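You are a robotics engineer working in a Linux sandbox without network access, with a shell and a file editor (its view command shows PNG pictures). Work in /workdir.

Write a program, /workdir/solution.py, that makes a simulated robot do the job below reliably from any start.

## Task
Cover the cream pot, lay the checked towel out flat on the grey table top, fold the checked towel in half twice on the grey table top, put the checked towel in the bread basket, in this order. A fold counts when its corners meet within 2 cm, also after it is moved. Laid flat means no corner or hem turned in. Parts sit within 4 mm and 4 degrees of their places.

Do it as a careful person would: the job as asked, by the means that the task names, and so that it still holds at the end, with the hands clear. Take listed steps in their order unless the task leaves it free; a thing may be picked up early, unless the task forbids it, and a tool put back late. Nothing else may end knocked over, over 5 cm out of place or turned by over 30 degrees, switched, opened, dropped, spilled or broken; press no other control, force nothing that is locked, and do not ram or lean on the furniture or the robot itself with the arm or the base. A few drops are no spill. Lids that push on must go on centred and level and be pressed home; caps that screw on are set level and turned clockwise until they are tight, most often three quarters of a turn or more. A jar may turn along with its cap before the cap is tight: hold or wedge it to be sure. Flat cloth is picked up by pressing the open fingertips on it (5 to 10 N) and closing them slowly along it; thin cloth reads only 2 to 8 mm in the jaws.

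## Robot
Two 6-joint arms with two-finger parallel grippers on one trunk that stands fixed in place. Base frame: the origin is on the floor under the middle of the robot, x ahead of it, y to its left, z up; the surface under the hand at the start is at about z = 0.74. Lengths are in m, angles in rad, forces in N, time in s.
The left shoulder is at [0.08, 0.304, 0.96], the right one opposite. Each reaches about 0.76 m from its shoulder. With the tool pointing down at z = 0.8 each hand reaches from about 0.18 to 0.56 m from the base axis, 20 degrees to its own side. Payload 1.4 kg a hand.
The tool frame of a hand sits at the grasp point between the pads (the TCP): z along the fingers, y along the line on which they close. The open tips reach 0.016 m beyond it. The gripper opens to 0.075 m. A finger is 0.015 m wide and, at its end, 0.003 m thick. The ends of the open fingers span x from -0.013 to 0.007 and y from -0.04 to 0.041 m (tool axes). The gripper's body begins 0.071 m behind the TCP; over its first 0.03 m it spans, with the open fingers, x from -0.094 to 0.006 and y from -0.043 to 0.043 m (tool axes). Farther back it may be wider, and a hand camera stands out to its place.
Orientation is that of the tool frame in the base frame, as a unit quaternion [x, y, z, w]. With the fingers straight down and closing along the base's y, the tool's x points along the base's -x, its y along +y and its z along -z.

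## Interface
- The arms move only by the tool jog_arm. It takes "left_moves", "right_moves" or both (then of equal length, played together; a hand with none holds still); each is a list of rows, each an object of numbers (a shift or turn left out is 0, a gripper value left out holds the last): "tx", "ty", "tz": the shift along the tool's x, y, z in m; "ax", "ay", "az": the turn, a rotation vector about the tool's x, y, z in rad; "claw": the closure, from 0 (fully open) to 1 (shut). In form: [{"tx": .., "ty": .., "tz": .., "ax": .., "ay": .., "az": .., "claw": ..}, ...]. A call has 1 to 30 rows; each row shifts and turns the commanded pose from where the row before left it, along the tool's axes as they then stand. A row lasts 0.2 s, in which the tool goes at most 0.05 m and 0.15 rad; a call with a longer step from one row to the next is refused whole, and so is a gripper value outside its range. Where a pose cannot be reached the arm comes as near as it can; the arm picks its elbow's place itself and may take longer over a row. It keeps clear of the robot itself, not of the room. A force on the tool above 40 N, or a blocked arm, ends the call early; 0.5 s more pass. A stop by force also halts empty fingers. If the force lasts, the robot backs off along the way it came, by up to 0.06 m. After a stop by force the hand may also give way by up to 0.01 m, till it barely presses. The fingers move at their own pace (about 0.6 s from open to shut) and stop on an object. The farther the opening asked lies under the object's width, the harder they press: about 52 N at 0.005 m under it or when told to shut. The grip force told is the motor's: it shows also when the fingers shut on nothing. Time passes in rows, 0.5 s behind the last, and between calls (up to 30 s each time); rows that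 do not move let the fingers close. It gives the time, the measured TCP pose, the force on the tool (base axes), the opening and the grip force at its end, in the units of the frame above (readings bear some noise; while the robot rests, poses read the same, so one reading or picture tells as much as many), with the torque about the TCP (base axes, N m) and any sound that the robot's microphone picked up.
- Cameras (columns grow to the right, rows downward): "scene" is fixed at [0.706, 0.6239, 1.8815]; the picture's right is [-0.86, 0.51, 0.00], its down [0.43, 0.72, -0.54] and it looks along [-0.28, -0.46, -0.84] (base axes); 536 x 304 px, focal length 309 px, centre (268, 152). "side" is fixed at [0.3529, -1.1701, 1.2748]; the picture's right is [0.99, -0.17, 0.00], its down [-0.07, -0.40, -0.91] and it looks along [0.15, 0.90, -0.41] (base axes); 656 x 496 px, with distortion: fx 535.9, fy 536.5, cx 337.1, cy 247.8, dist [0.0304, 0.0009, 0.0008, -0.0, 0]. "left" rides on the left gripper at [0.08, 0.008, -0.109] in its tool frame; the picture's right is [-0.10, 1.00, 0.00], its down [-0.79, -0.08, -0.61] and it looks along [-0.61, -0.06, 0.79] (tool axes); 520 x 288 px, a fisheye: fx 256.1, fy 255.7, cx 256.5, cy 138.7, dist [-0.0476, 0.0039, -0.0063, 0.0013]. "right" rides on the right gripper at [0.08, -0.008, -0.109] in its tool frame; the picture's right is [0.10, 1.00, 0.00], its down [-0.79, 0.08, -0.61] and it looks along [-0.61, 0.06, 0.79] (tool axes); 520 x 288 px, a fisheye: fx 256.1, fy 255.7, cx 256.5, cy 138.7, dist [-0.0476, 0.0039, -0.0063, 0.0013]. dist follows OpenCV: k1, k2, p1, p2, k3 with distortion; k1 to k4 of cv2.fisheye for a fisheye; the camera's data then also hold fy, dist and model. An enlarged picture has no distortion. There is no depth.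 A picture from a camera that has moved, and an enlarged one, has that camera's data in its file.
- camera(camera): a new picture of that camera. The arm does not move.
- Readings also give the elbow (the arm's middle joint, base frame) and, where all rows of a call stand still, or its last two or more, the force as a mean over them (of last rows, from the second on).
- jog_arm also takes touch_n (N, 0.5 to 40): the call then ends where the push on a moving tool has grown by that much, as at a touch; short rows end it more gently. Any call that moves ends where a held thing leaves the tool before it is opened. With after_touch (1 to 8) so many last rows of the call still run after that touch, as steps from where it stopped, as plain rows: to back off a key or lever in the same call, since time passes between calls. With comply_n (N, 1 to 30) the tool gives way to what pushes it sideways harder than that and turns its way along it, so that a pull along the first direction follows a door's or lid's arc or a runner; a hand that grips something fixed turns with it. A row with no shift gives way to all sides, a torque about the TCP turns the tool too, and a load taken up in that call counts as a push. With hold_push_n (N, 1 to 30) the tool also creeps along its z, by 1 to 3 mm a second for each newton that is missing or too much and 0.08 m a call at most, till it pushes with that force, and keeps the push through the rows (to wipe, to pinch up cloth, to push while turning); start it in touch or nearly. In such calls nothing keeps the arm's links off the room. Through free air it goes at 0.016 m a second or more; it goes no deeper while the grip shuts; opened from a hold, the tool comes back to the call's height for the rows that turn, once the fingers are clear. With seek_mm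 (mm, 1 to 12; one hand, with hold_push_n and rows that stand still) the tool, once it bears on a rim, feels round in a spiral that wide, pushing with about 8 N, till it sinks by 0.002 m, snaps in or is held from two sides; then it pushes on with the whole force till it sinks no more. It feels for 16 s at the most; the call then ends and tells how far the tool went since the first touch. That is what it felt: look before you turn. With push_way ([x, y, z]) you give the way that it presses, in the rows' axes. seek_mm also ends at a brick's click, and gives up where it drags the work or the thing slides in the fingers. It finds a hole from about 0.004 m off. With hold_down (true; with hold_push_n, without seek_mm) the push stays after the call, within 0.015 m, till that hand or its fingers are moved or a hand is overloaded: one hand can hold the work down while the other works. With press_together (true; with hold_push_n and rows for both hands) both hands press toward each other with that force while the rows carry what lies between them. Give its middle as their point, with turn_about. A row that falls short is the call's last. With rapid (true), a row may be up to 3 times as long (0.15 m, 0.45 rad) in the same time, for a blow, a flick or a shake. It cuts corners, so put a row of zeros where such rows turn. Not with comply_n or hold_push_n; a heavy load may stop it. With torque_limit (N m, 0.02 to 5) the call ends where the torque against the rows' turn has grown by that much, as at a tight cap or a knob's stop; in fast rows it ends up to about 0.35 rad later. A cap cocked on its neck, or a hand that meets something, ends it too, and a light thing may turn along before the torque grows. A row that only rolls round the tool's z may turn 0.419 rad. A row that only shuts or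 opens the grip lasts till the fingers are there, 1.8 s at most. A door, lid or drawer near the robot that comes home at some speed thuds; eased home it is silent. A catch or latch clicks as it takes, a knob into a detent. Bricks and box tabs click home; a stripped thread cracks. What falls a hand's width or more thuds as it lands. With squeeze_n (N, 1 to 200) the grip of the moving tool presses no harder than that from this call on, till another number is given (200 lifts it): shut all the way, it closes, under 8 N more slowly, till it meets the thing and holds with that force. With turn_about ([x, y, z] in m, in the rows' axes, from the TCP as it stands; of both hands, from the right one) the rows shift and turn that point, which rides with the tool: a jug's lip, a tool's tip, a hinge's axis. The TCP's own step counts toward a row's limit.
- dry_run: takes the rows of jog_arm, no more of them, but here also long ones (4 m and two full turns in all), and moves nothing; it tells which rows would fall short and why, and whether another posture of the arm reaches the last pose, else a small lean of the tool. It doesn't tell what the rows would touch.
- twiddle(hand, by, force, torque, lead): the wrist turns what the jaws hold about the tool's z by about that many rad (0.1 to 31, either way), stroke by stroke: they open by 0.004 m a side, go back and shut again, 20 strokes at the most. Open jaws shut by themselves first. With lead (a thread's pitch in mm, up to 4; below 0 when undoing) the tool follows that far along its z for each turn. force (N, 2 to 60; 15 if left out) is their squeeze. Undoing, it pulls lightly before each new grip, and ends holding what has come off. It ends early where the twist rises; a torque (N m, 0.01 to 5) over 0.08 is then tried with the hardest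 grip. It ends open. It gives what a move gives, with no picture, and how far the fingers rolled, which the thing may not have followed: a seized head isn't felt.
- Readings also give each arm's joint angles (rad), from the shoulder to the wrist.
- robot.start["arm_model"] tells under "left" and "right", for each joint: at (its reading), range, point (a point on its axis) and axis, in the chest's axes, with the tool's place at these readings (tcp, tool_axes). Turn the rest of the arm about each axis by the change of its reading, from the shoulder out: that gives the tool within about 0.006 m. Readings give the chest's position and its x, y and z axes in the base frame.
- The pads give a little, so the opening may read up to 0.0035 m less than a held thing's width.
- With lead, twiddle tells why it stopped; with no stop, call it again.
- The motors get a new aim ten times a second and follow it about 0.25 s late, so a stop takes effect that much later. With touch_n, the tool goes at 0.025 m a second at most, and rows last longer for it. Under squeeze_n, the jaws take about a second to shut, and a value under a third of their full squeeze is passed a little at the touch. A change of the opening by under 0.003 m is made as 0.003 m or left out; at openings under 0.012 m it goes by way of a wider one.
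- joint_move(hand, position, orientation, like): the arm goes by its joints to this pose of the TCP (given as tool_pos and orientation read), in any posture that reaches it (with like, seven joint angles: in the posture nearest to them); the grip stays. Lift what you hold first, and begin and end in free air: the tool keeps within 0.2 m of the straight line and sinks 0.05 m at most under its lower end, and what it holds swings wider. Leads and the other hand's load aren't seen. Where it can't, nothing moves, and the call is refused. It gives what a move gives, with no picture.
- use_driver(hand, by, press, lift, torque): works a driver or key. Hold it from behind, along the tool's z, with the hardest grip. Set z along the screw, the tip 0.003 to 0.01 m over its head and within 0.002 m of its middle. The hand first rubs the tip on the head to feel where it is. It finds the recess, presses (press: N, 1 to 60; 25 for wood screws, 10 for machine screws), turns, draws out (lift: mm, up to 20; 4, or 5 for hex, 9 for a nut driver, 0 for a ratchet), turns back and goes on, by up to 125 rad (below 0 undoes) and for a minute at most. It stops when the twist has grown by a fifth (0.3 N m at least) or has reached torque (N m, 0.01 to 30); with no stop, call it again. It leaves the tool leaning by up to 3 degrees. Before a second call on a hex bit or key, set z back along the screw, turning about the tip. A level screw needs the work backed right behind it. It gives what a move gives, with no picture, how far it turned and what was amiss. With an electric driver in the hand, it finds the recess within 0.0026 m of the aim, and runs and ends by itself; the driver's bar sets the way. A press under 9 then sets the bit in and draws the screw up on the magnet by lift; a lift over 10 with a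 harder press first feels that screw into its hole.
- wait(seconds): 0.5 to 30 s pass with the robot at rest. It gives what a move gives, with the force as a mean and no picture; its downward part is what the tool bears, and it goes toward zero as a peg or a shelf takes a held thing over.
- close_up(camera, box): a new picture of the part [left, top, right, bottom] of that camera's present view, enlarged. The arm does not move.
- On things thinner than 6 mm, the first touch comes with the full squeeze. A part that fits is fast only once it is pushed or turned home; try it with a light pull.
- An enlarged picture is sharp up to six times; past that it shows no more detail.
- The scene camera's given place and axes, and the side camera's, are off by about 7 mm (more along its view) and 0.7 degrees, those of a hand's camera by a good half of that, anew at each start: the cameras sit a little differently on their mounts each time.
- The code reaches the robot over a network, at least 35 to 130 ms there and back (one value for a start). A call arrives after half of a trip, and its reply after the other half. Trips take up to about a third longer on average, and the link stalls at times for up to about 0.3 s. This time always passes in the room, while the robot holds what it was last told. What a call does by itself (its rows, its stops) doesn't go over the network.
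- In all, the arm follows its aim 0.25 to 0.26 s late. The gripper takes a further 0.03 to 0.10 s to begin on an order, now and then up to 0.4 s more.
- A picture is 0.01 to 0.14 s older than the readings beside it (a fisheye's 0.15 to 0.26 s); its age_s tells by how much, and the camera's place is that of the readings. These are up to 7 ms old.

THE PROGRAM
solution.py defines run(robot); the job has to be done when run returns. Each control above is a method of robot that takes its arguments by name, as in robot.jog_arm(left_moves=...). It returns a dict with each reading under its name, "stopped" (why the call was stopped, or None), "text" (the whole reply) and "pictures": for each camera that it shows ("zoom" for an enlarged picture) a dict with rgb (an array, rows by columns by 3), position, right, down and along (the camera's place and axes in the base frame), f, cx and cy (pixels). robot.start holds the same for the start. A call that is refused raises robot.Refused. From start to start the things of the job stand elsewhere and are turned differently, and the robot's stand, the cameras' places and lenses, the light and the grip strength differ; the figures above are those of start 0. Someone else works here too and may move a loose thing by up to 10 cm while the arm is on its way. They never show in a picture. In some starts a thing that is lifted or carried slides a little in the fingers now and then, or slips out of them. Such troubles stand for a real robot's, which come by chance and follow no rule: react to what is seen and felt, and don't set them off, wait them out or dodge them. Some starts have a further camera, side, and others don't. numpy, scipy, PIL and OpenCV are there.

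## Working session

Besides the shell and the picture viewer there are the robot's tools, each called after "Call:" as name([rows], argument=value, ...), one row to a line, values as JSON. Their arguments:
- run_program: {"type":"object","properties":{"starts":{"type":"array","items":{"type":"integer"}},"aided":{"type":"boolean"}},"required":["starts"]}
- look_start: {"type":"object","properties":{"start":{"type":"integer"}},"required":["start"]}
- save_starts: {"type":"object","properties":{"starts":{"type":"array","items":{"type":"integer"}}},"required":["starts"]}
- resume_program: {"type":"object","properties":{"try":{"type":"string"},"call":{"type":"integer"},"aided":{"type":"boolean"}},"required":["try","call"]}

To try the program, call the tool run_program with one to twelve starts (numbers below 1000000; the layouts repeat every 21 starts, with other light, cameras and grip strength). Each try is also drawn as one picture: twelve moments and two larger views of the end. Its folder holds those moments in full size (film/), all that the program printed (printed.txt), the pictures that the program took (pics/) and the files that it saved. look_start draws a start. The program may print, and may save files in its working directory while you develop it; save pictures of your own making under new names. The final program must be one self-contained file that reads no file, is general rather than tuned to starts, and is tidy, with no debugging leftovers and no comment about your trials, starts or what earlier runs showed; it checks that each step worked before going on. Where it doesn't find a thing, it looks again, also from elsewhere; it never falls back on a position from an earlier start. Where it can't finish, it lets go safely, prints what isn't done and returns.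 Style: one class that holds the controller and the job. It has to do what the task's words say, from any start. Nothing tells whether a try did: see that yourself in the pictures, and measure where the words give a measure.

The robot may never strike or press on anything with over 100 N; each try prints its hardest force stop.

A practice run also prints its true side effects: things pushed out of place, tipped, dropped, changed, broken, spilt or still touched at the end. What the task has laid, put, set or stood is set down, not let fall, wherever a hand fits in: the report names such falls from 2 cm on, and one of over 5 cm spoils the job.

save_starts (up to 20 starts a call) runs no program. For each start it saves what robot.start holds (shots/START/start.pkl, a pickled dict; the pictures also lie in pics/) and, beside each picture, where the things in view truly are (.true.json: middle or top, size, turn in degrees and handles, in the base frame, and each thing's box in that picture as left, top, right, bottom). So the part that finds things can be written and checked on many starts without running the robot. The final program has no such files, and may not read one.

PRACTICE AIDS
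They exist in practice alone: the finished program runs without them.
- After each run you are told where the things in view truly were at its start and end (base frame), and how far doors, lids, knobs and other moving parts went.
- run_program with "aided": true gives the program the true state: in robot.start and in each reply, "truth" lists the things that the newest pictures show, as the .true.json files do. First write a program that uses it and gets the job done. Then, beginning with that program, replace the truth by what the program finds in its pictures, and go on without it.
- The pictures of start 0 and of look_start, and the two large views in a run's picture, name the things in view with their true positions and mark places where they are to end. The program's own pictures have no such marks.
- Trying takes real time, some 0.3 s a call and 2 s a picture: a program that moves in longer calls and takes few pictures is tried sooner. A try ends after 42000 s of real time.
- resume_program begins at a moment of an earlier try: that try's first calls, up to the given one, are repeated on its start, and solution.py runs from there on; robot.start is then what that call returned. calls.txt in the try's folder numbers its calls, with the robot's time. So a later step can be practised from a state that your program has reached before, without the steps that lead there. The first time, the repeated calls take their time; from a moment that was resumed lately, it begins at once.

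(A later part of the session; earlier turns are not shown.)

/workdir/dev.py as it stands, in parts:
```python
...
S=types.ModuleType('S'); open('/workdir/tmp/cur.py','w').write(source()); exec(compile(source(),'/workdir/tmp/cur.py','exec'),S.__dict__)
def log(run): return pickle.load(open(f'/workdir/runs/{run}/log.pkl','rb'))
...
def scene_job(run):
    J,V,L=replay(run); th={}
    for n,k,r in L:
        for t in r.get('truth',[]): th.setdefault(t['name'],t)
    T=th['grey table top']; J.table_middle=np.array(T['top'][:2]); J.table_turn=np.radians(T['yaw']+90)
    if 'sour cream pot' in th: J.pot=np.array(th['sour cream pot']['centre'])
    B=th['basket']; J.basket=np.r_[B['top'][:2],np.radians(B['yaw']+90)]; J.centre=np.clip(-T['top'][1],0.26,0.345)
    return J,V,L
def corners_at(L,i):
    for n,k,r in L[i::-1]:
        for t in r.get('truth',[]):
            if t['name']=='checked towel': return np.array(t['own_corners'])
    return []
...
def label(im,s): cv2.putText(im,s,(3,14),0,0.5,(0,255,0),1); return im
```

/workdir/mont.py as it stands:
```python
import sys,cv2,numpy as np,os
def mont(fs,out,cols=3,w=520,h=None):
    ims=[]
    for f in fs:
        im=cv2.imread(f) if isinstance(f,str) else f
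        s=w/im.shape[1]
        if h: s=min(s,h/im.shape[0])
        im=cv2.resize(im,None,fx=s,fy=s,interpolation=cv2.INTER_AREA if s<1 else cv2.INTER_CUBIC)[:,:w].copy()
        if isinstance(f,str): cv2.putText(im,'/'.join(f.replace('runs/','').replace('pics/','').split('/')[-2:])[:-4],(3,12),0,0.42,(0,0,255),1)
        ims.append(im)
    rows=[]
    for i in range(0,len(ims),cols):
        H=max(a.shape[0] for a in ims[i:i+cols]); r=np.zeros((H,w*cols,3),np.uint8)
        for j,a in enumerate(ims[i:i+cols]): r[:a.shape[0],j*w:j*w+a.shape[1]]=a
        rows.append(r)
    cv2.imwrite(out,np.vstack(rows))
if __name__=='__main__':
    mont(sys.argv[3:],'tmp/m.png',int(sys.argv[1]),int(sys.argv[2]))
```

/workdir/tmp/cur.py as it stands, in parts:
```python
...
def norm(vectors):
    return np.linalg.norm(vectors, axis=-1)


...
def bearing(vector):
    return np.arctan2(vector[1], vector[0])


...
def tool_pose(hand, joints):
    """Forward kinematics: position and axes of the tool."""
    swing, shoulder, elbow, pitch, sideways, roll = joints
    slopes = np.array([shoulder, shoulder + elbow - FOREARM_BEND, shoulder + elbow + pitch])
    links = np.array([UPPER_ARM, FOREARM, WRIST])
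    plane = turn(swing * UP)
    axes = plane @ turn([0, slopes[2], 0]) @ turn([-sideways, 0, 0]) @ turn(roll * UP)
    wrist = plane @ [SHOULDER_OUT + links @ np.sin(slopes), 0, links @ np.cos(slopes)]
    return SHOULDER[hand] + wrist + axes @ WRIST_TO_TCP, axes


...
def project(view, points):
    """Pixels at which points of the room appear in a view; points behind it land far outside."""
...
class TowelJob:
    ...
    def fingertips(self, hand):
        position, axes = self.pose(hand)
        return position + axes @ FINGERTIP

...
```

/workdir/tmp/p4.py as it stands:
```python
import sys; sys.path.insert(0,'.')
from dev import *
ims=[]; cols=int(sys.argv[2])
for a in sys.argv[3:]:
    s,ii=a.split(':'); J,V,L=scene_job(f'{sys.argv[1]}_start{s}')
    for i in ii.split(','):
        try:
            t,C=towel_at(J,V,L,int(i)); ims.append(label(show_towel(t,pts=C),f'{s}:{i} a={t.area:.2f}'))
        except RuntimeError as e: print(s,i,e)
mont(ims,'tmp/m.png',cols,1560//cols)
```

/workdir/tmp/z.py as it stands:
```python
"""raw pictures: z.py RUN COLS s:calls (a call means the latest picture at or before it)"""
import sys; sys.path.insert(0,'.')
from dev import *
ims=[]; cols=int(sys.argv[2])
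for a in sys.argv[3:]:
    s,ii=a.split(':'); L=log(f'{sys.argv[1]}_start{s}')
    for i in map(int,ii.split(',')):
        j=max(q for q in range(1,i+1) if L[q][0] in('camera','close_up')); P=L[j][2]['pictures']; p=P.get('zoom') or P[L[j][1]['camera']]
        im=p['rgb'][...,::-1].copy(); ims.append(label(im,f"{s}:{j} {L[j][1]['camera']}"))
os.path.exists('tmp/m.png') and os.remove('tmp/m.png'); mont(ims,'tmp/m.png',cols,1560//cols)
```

```bash
cd /workdir; export OMP_NUM_THREADS=1; python3 tmp/p4.py 013 4 1:186 5:140,171,202,240,279 6:139 10:212,284 12:183 0:142,215 2:139,343 13:213,252
```

```text
(no output)
```

View /workdir/tmp/m.png

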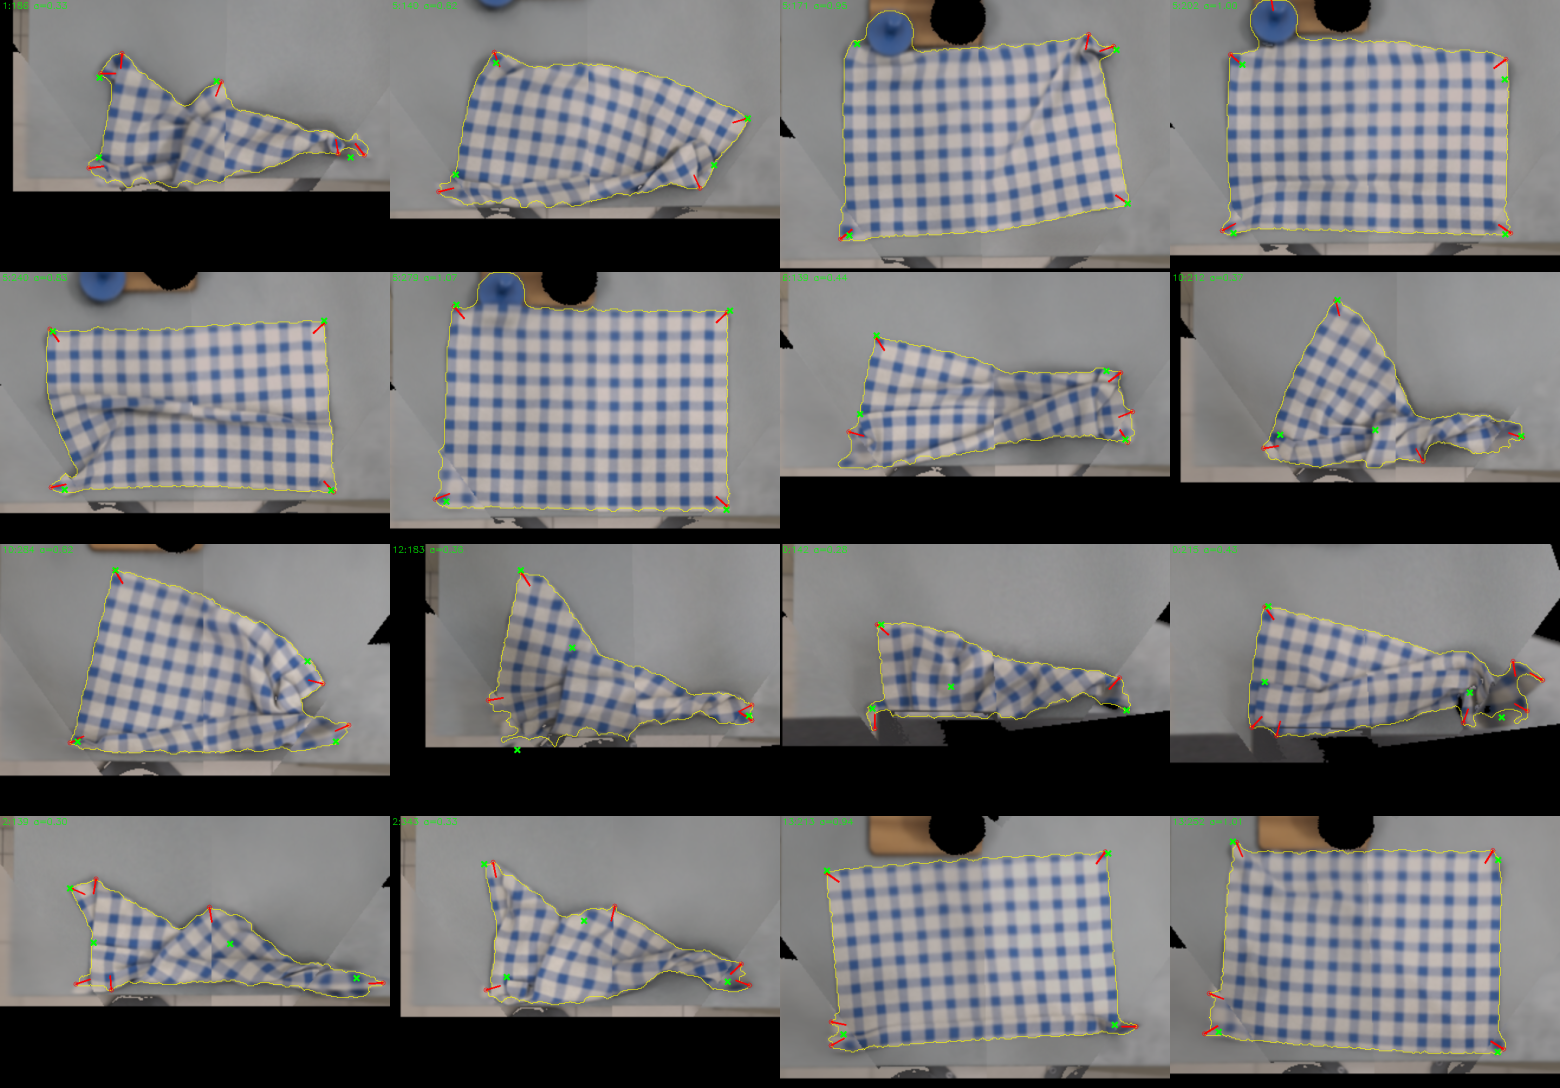

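```bash
cd /workdir; export OMP_NUM_THREADS=1; cat > tmp/h1.py <<'E'
import sys; sys.path.insert(0,'.')
from dev import *
ims=[]
for s in [1,5,6,7,10,11,12,13,20,0,2,4]:
    J,V,L=scene_job(f'013_start{s}'); C=corners_at(L,12); c=C.mean(0); c[2]=0.76
    vs=[v for i,v in V.items() if v['camera']=='left' and v.get('model')!='fisheye' and v['rgb'].shape[1]>0 and L[i][1].get('box')==S.WIDE_BOX]
    v=vs[0]; u=S.project(v,c); d=int(0.13*v['f']/S.norm(c-v['position']))
    im=v['rgb'][...,::-1].copy(); k=390/(2*d)
    M=np.array([[k,0,-(u[0]-d)*k],[0,k,-(u[1]-d)*k]]); im=cv2.warpAffine(im,M,(390,390),flags=cv2.INTER_CUBIC)
    for j,p in enumerate(S.project(v,C)):
        q=(M@np.r_[p,1]).astype(int); cv2.circle(im,tuple(q.tolist()),9,(0,0,255),1); cv2.putText(im,str(j),(q[0]+9,q[1]),0,.6,(0,0,255),2)
    ims.append(label(im,str(s)))
mont(ims,'tmp/m.png',4,390)
E
python3 tmp/h1.py
```

```text
(no output)
```

View /workdir/tmp/m.png

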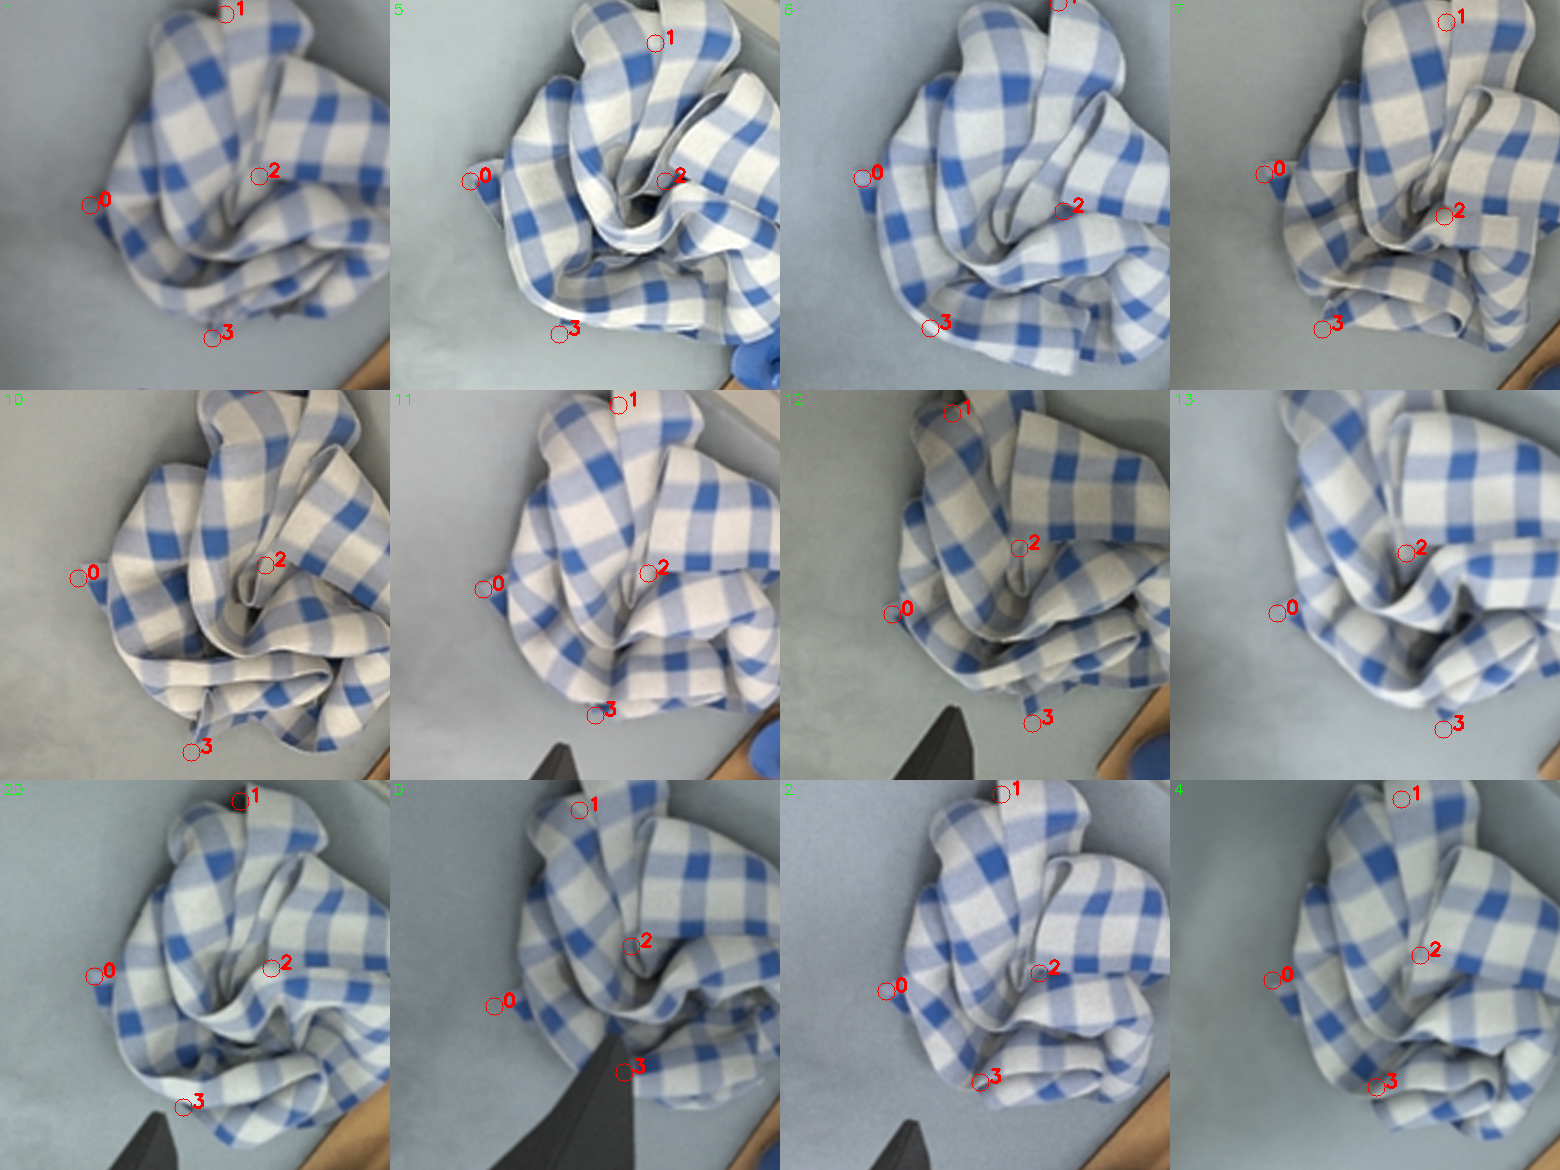

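```bash
cd /workdir; export OMP_NUM_THREADS=1
cat > tmp/g1.py <<'E'
import sys,re; sys.path.insert(0,'.')
from dev import *
ims=[]
for s in (4,13,5):
    J,V,L=scene_job(f'013_start{s}'); last={}
    for ln in open(f'runs/013_start{s}/out.txt'):
        m=re.match(r'\[(\d+) \S+ \S+\] (pinched|setting) (.*)',ln)
        if not m: continue
        i=int(m[1]); w=m[3].split()
        if m[2]=='pinched': last[w[0]]=' '.join(w[1:]).replace("'",''); 
        elif len(w)==2:
            for k,h in enumerate(w):
                v=V[i+1+k]; C=corners_at(L,i+1+k); p,A=v['tool']; tip=p+A@S.FINGERTIP; c=C[S.norm(C-tip).argmin()]
                nxt=min(q for q in V if q>i+3); C2=corners_at(L,nxt+1); c2=C2[S.norm(C-tip).argmin()]
                print(s,i,h,last[h],'in tool',((c-tip)@A*1000).round(),'hd',np.degrees(S.bearing(-A[:,0])).round(),'after',((c2-tip*[1,1,0]-[0,0,.741])*1000).round())
                if s!=5 or len(ims)<24: ims.append(label(v['rgb'][...,::-1].copy(),f'{s}:{i} {h[0]} {last[h]}'))
mont(ims[:24],'tmp/m.png',6,260)
E
python3 tmp/g1.py
```

```text
4 85 left (D, 0.024) True 0.0023 in tool [-21.   2.  -2.] hd -0.0 after [ 0. 26.  5.]Traceback (most recent call last):
  File "/workdir/tmp/g1.py", line 15, in <module>
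    print(s,i,h,last[h],'in tool',((c-tip)@A*1000).round(),'hd',np.degrees(S.bearing(-A[:,0])).round(),'after',((c2-tip*[1,1,0]-[0,0,.741])*1000).round())
                ~~~~^^^
KeyError: 'right'
```

View /workdir/tmp/m.png

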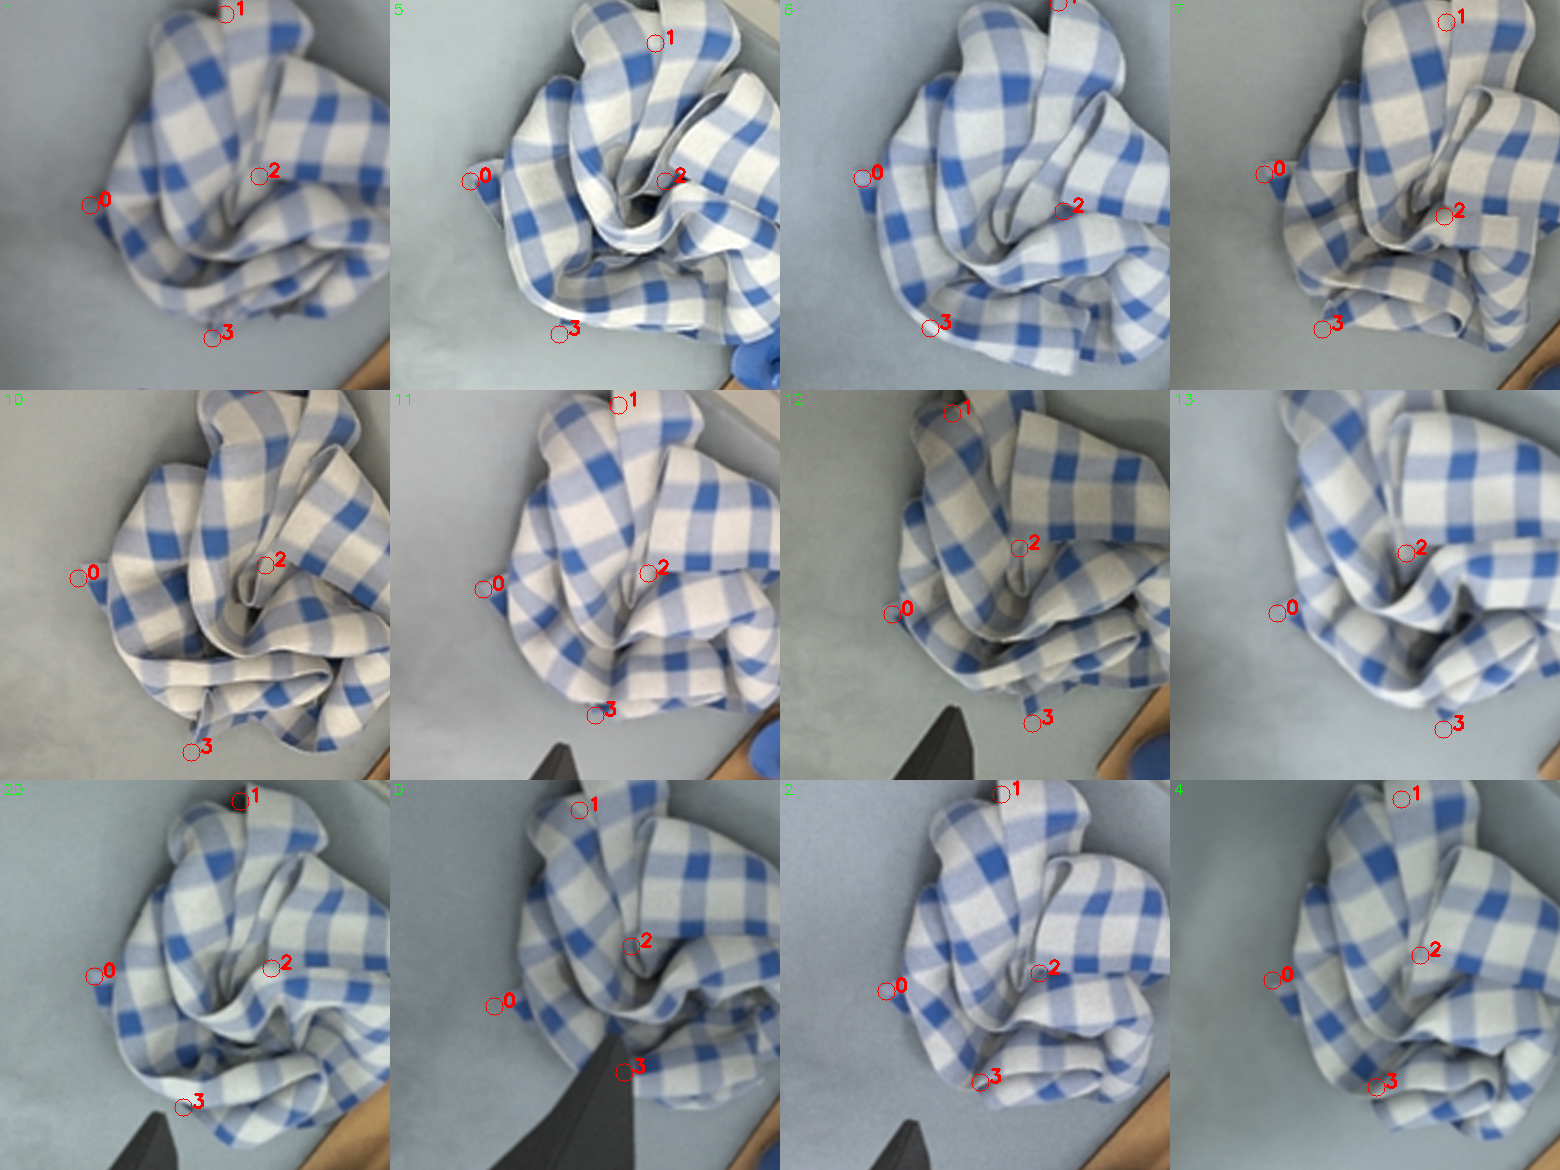

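```bash
cd /workdir; export OMP_NUM_THREADS=1; sed -i "s/last={}/last={'left':'air','right':'air'}/; s/^mont(ims\[:24\]/mont([ims[k] for k in (2,3,4,5,10,11,12,13,16,17,18,19,20,21,22,23)]/; s/,6,260)/,6,260)/" tmp/g1.py; rm tmp/m.png; python3 tmp/g1.py; grep "pinched\|base\|mid fold" -A0 runs/013_start4/out.txt | tail -9;  tail -32 runs/013_start13/out.txt | head -22 | cut -c1-160
```

```text
4 85 left (D, 0.024) True 0.0023 in tool [-21.   2.  -2.] hd -0.0 after [ 0. 26.  5.]
4 85 right air in tool [-4. -7.  3.] hd -0.0 after [ 12. -10.   9.]
4 126 left (D, 0.023) True 0.0015 in tool [-7. -3. -2.] hd 43.0 after [38. 13.  0.]
4 126 right (D, 0.021) True 0.0023 in tool [-18.   5. -14.] hd -43.0 after [ 34. -10.   3.]
4 157 left (D, 0.021) True 0.0015 in tool [-9. -2. -2.] hd 39.0 after [35. 12.  0.]
4 157 right (D, 0.021) True 0.0019 in tool [-9.  4. -9.] hd -40.0 after [37. -1.  5.]
4 189 left (D, 0.021) True 0.0015 in tool [-7. -2. -2.] hd 39.0 after [10.  7.  0.]
4 189 right (D, 0.021) True 0.0015 in tool [-8.  5. -7.] hd -39.0 after [47.  4.  3.]
4 220 left (D, 0.021) True 0.0027 in tool [-22.  -0.  -0.] hd 26.0 after [29. 29.  0.]
4 220 right (D, 0.021) True 0.0027 in tool [-9.  3.  1.] hd -26.0 after [ 19. -24.   1.]
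4 251 left (D, 0.021) True 0.0015 in tool [ 1. -3. -3.] hd 43.0 after [17. 15.  0.]
4 251 right (D, 0.021) True 0.0027 in tool [-9.  4. -4.] hd -43.0 after [23.  4.  2.]
4 289 left (E, 0.02) True 0.0019 in tool [5. 3. 1.] hd -94.0 after [31. 13.  4.]
4 289 right (D, 0.023) True 0.0027 in tool [-21.   4. -22.] hd -47.0 after [11. -2. 33.]
13 128 left (D, 0.024) True 0.0026 in tool [-33.  -1. -24.] hd 0.0 after [-1. 36. 24.]
13 128 right air in tool [ 14.   2. -27.] hd -0.0 after [ 51. -50.   2.]
13 203 left (D, 0.024) True 0.0026 in tool [-13.   0. -26.] hd -7.0 after [14. 32.  9.]
13 203 right air in tool [ 4. -1.  8.] hd 7.0 after [ 30. -19.  34.]
13 244 left (D, 0.023) True 0.0036 in tool [-35. -10.  -5.] hd 2.0 after [47. 21.  0.]
13 244 right (E, 0.02) True 0.0021 in tool [-2.  4.  8.] hd -2.0 after [16.  4.  0.]
13 281 left (D, 0.023) True 0.0034 in tool [-29.  -7.   1.] hd 35.0 after [21. 18.  4.]
13 281 right (E, 0.02) True 0.0018 in tool [ 9. -4.  4.] hd 94.0 after [ 6. -2.  7.]
5 132 left (D, 0.024) True 0.0022 in tool [-23.  -2.   0.] hd -2.0 after [18. 29. 22.]
5 132 right air in tool [15.  3. -6.] hd 3.0 after [ 32. -13.  23.]
5 163 left (D, 0.021) True 0.0022 in tool [-10.   1.  -4.] hd -42.0 after [34. 12. 14.]
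5 163 right (D, 0.021) True 0.0032 in tool [  8.   0. -24.] hd 42.0 after [ 23. -21.  11.]
5 194 left (D, 0.021) True 0.0029 in tool [13.  5.  3.] hd -43.0 after [-23.  16.   0.]
5 194 right (D, 0.021) True 0.0014 in tool [15.  1. -8.] hd 43.0 after [-23. -19.   1.]
5 232 left (D, 0.023) True 0.0029 in tool [ 17.  -3. -14.] hd -43.0 after [-20.  19.   0.]
5 232 right (D, 0.021) True 0.0022 in tool [ 11.   2. -19.] hd 43.0 after [-19. -18.   1.]
5 271 left (D, 0.023) True 0.0018 in tool [ -3.  -9. -30.] hd 39.0 after [34. 18.  1.]
5 271 right (D, 0.014) True 0.0014 in tool [-10.   3.  -4.] hd -40.0 after [ 20. -12.   0.]
[267 417s 3004r] pinched right ('E', 0.02) False 0.0
[275 433s 3117r] pinched right ('D', 0.023) True 0.0027
[284 449s 3244r] pinched left ('E', 0.02) True 0.0019
[285 453s 3280r] shot mid fold
--
[286 453s 3282r] base left [-0.008 -0.024]
[286 453s 3282r] base right [0.038 0.005]
--
[304 476s 3393r] pinched left end True 0.0015
[252 356s 2895r] flat? 1.012 [0.346 0.508] [0.009 0.025 0.039 0.019] [-0.344  0.002  0.018 -0.328]
[252 356s 2895r] FLAT
[260 372s 3007r] pinched right ('E', 0.02) True 0.0018
[269 389s 3200r] pinched left ('E', 0.02) False 0.0
[276 404s 3350r] pinched left ('D', 0.023) True 0.0034
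[277 408s 3379r] shot mid fold
[278 408s 3380r]  towel [[0.223, -0.118, 0.741], [0.258, 0.354, 0.751], [0.341, 0.337, 0.808], [0.299, -0.109, 0.8]] 0.47 0.822
[278 408s 3380r] base left [-0.008 -0.013]
[278 408s 3380r] base right [-0.017  0.021]
[281 411s 3411r] setting left right
[282 411s 3412r] left [0.266 0.325 0.774]
[283 411s 3414r] right [ 0.237 -0.1    0.772]
[283 411s 3414r]  towel [[0.222, -0.117, 0.741], [0.255, 0.355, 0.751], [0.294, 0.337, 0.773], [0.241, -0.108, 0.766]] 0.43 0.785
[288 418s 3437r] shot
[289 418s 3439r]  towel [[0.221, -0.116, 0.741], [0.253, 0.356, 0.746], [0.287, 0.344, 0.745], [0.243, -0.102, 0.748]] 0.43 0.767
[289 418s 3439r]  towel [[0.221, -0.116, 0.741], [0.253, 0.356, 0.746], [0.287, 0.344, 0.745], [0.243, -0.102, 0.748]] 0.43 0.767
[289 418s 3439r] GAP 1 [array([-22., -14.,  -7.]), array([-34.,  12.,   1.])]
[296 431s 3483r] pinched left end False 0.0
Traceback (most recent call last):
  File "solution.py", line 901, in run
    try: experiment(R)
         ~~~~~~~~~~^^^
```

```bash
cd /workdir; export OMP_NUM_THREADS=1; python3 tmp/z.py 013 4 13:278,282,283,286,287,289,297 4:286,290,291,294,295 ; cp tmp/m.png tmp/m1.png;  python3 tmp/p4.py 013 4 4:134,165,197,228,259,297 13:252,289; python3 -c "
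import cv2,numpy as np
a=cv2.imread('tmp/m1.png');b=cv2.imread('tmp/m.png');cv2.imwrite('tmp/m.png',np.vstack([a,b]))"; grep -A1 "laid" runs/013_start4/out.txt | grep towel | cut -c1-150
```

```text
[134 197s 1327r]  towel [[0.217, 0.219, 0.741], [0.212, -0.25, 0.741], [0.542, -0.261, 0.744], [0.545, 0.204, 0.741]] 0.97 0.755
[165 244s 1595r]  towel [[0.224, 0.222, 0.741], [0.237, -0.25, 0.741], [0.546, -0.254, 0.746], [0.544, 0.203, 0.741]] 0.95 0.757
[197 294s 1969r]  towel [[0.224, 0.219, 0.741], [0.237, -0.253, 0.745], [0.554, -0.25, 0.744], [0.516, 0.2, 0.741]] 0.93 0.761
[228 348s 2572r]  towel [[0.211, 0.225, 0.741], [0.246, -0.249, 0.741], [0.526, -0.25, 0.742], [0.536, 0.196, 0.741]] 0.92 0.757
[259 400s 2916r]  towel [[0.199, 0.21, 0.742], [0.246, -0.259, 0.741], [0.532, -0.245, 0.743], [0.526, 0.203, 0.741]] 0.91 0.757Traceback (most recent call last):
  File "/workdir/tmp/z.py", line 8, in <module>
    j=max(q for q in range(1,i+1) if L[q][0] in('camera','close_up')); P=L[j][2]['pictures']; p=P.get('zoom') or P[L[j][1]['camera']]
  File "/workdir/tmp/z.py", line 8, in <genexpr>
    j=max(q for q in range(1,i+1) if L[q][0] in('camera','close_up')); P=L[j][2]['pictures']; p=P.get('zoom') or P[L[j][1]['camera']]
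                                     ~^^^
IndexError: list index out of range
```

View /workdir/tmp/m.png

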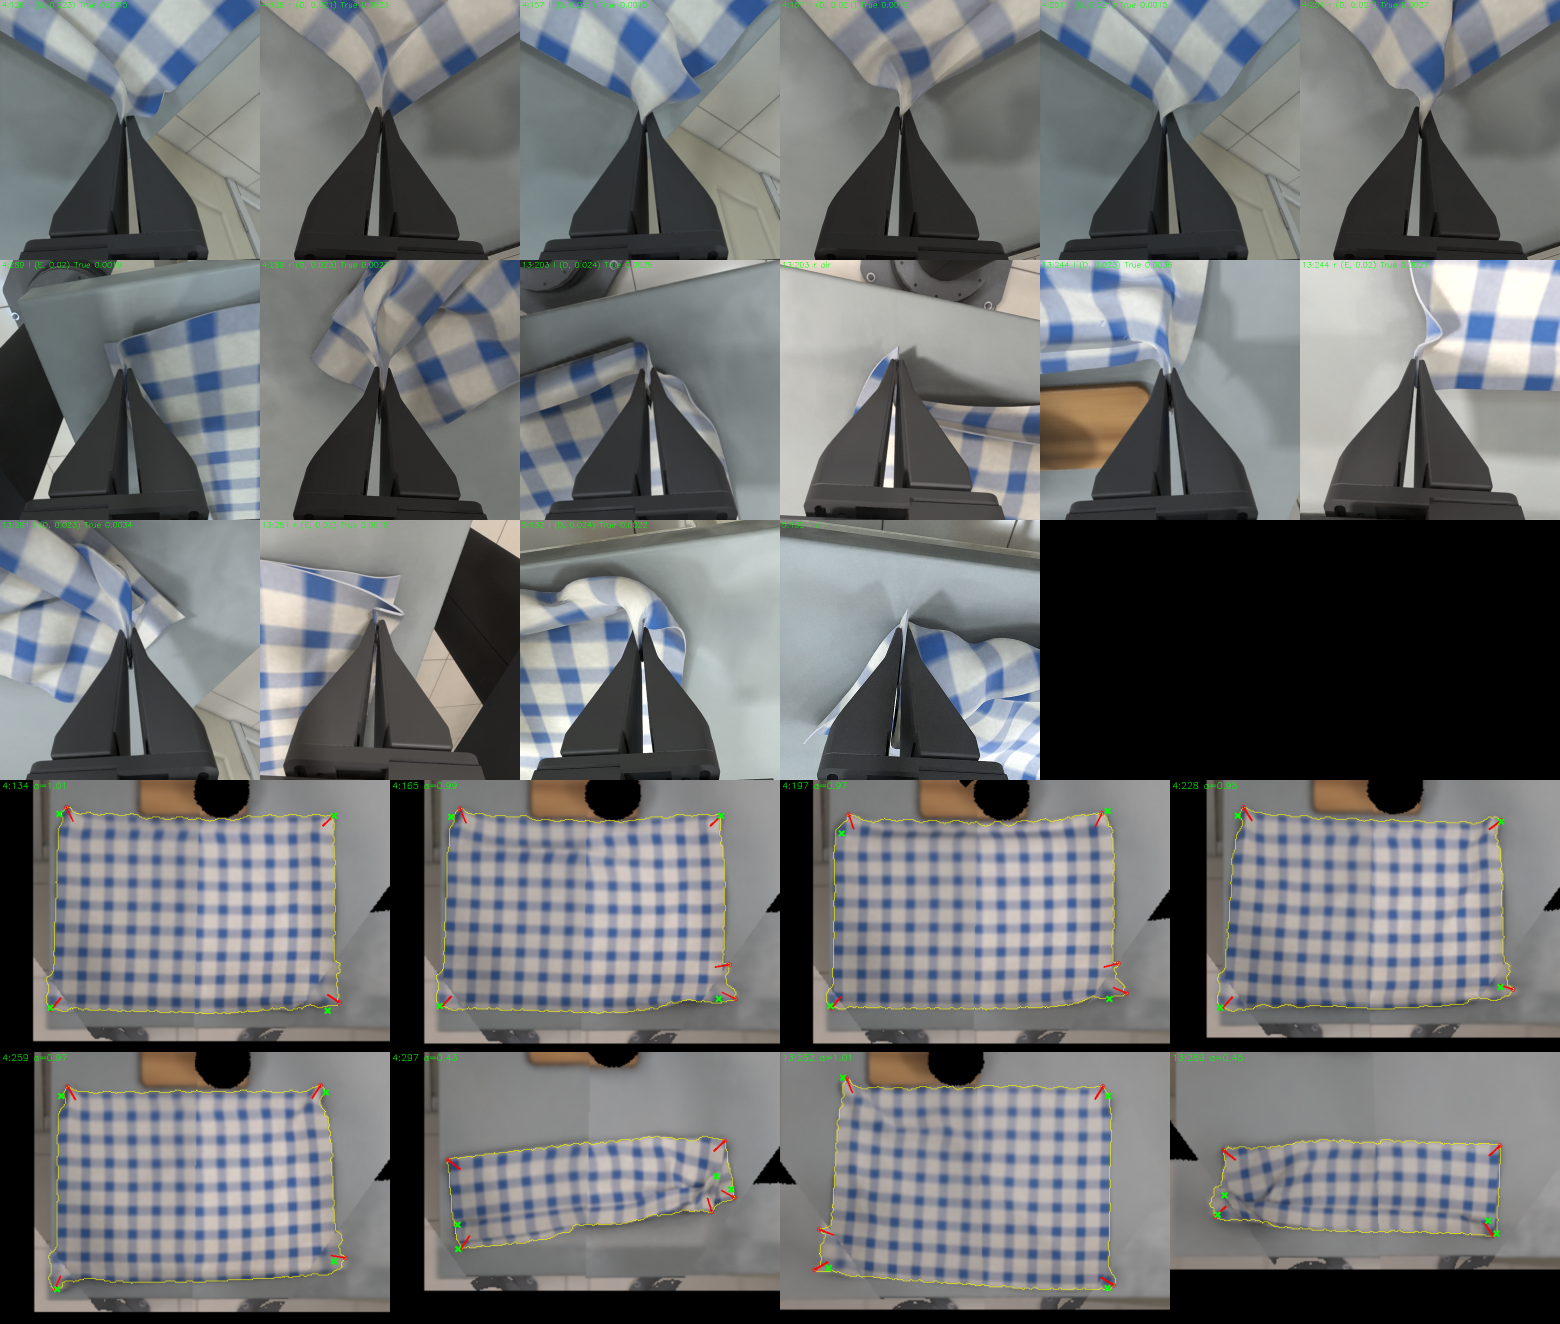

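```bash
cd /workdir; export OMP_NUM_THREADS=1
python3 - <<'E'
from dev import *
ims=[]
for s,i,box in ((13,283,None),(5,101,None),(13,245,None),(13,246,None)):
    L=log(f'013_start{s}'); p=L[i][2]['pictures']['zoom']['rgb'][...,::-1]; print(p.shape); H,W=p.shape[:2]
    ims.append(p[:int(H*.62)].copy() if s==13 else p[int(H*.4):,W//5:W*4//5].copy())
mont(ims,'tmp/m.png',2,780)
E
```

```text
(520, 520, 3)
(520, 520, 3)
(520, 520, 3)
(520, 520, 3)
```

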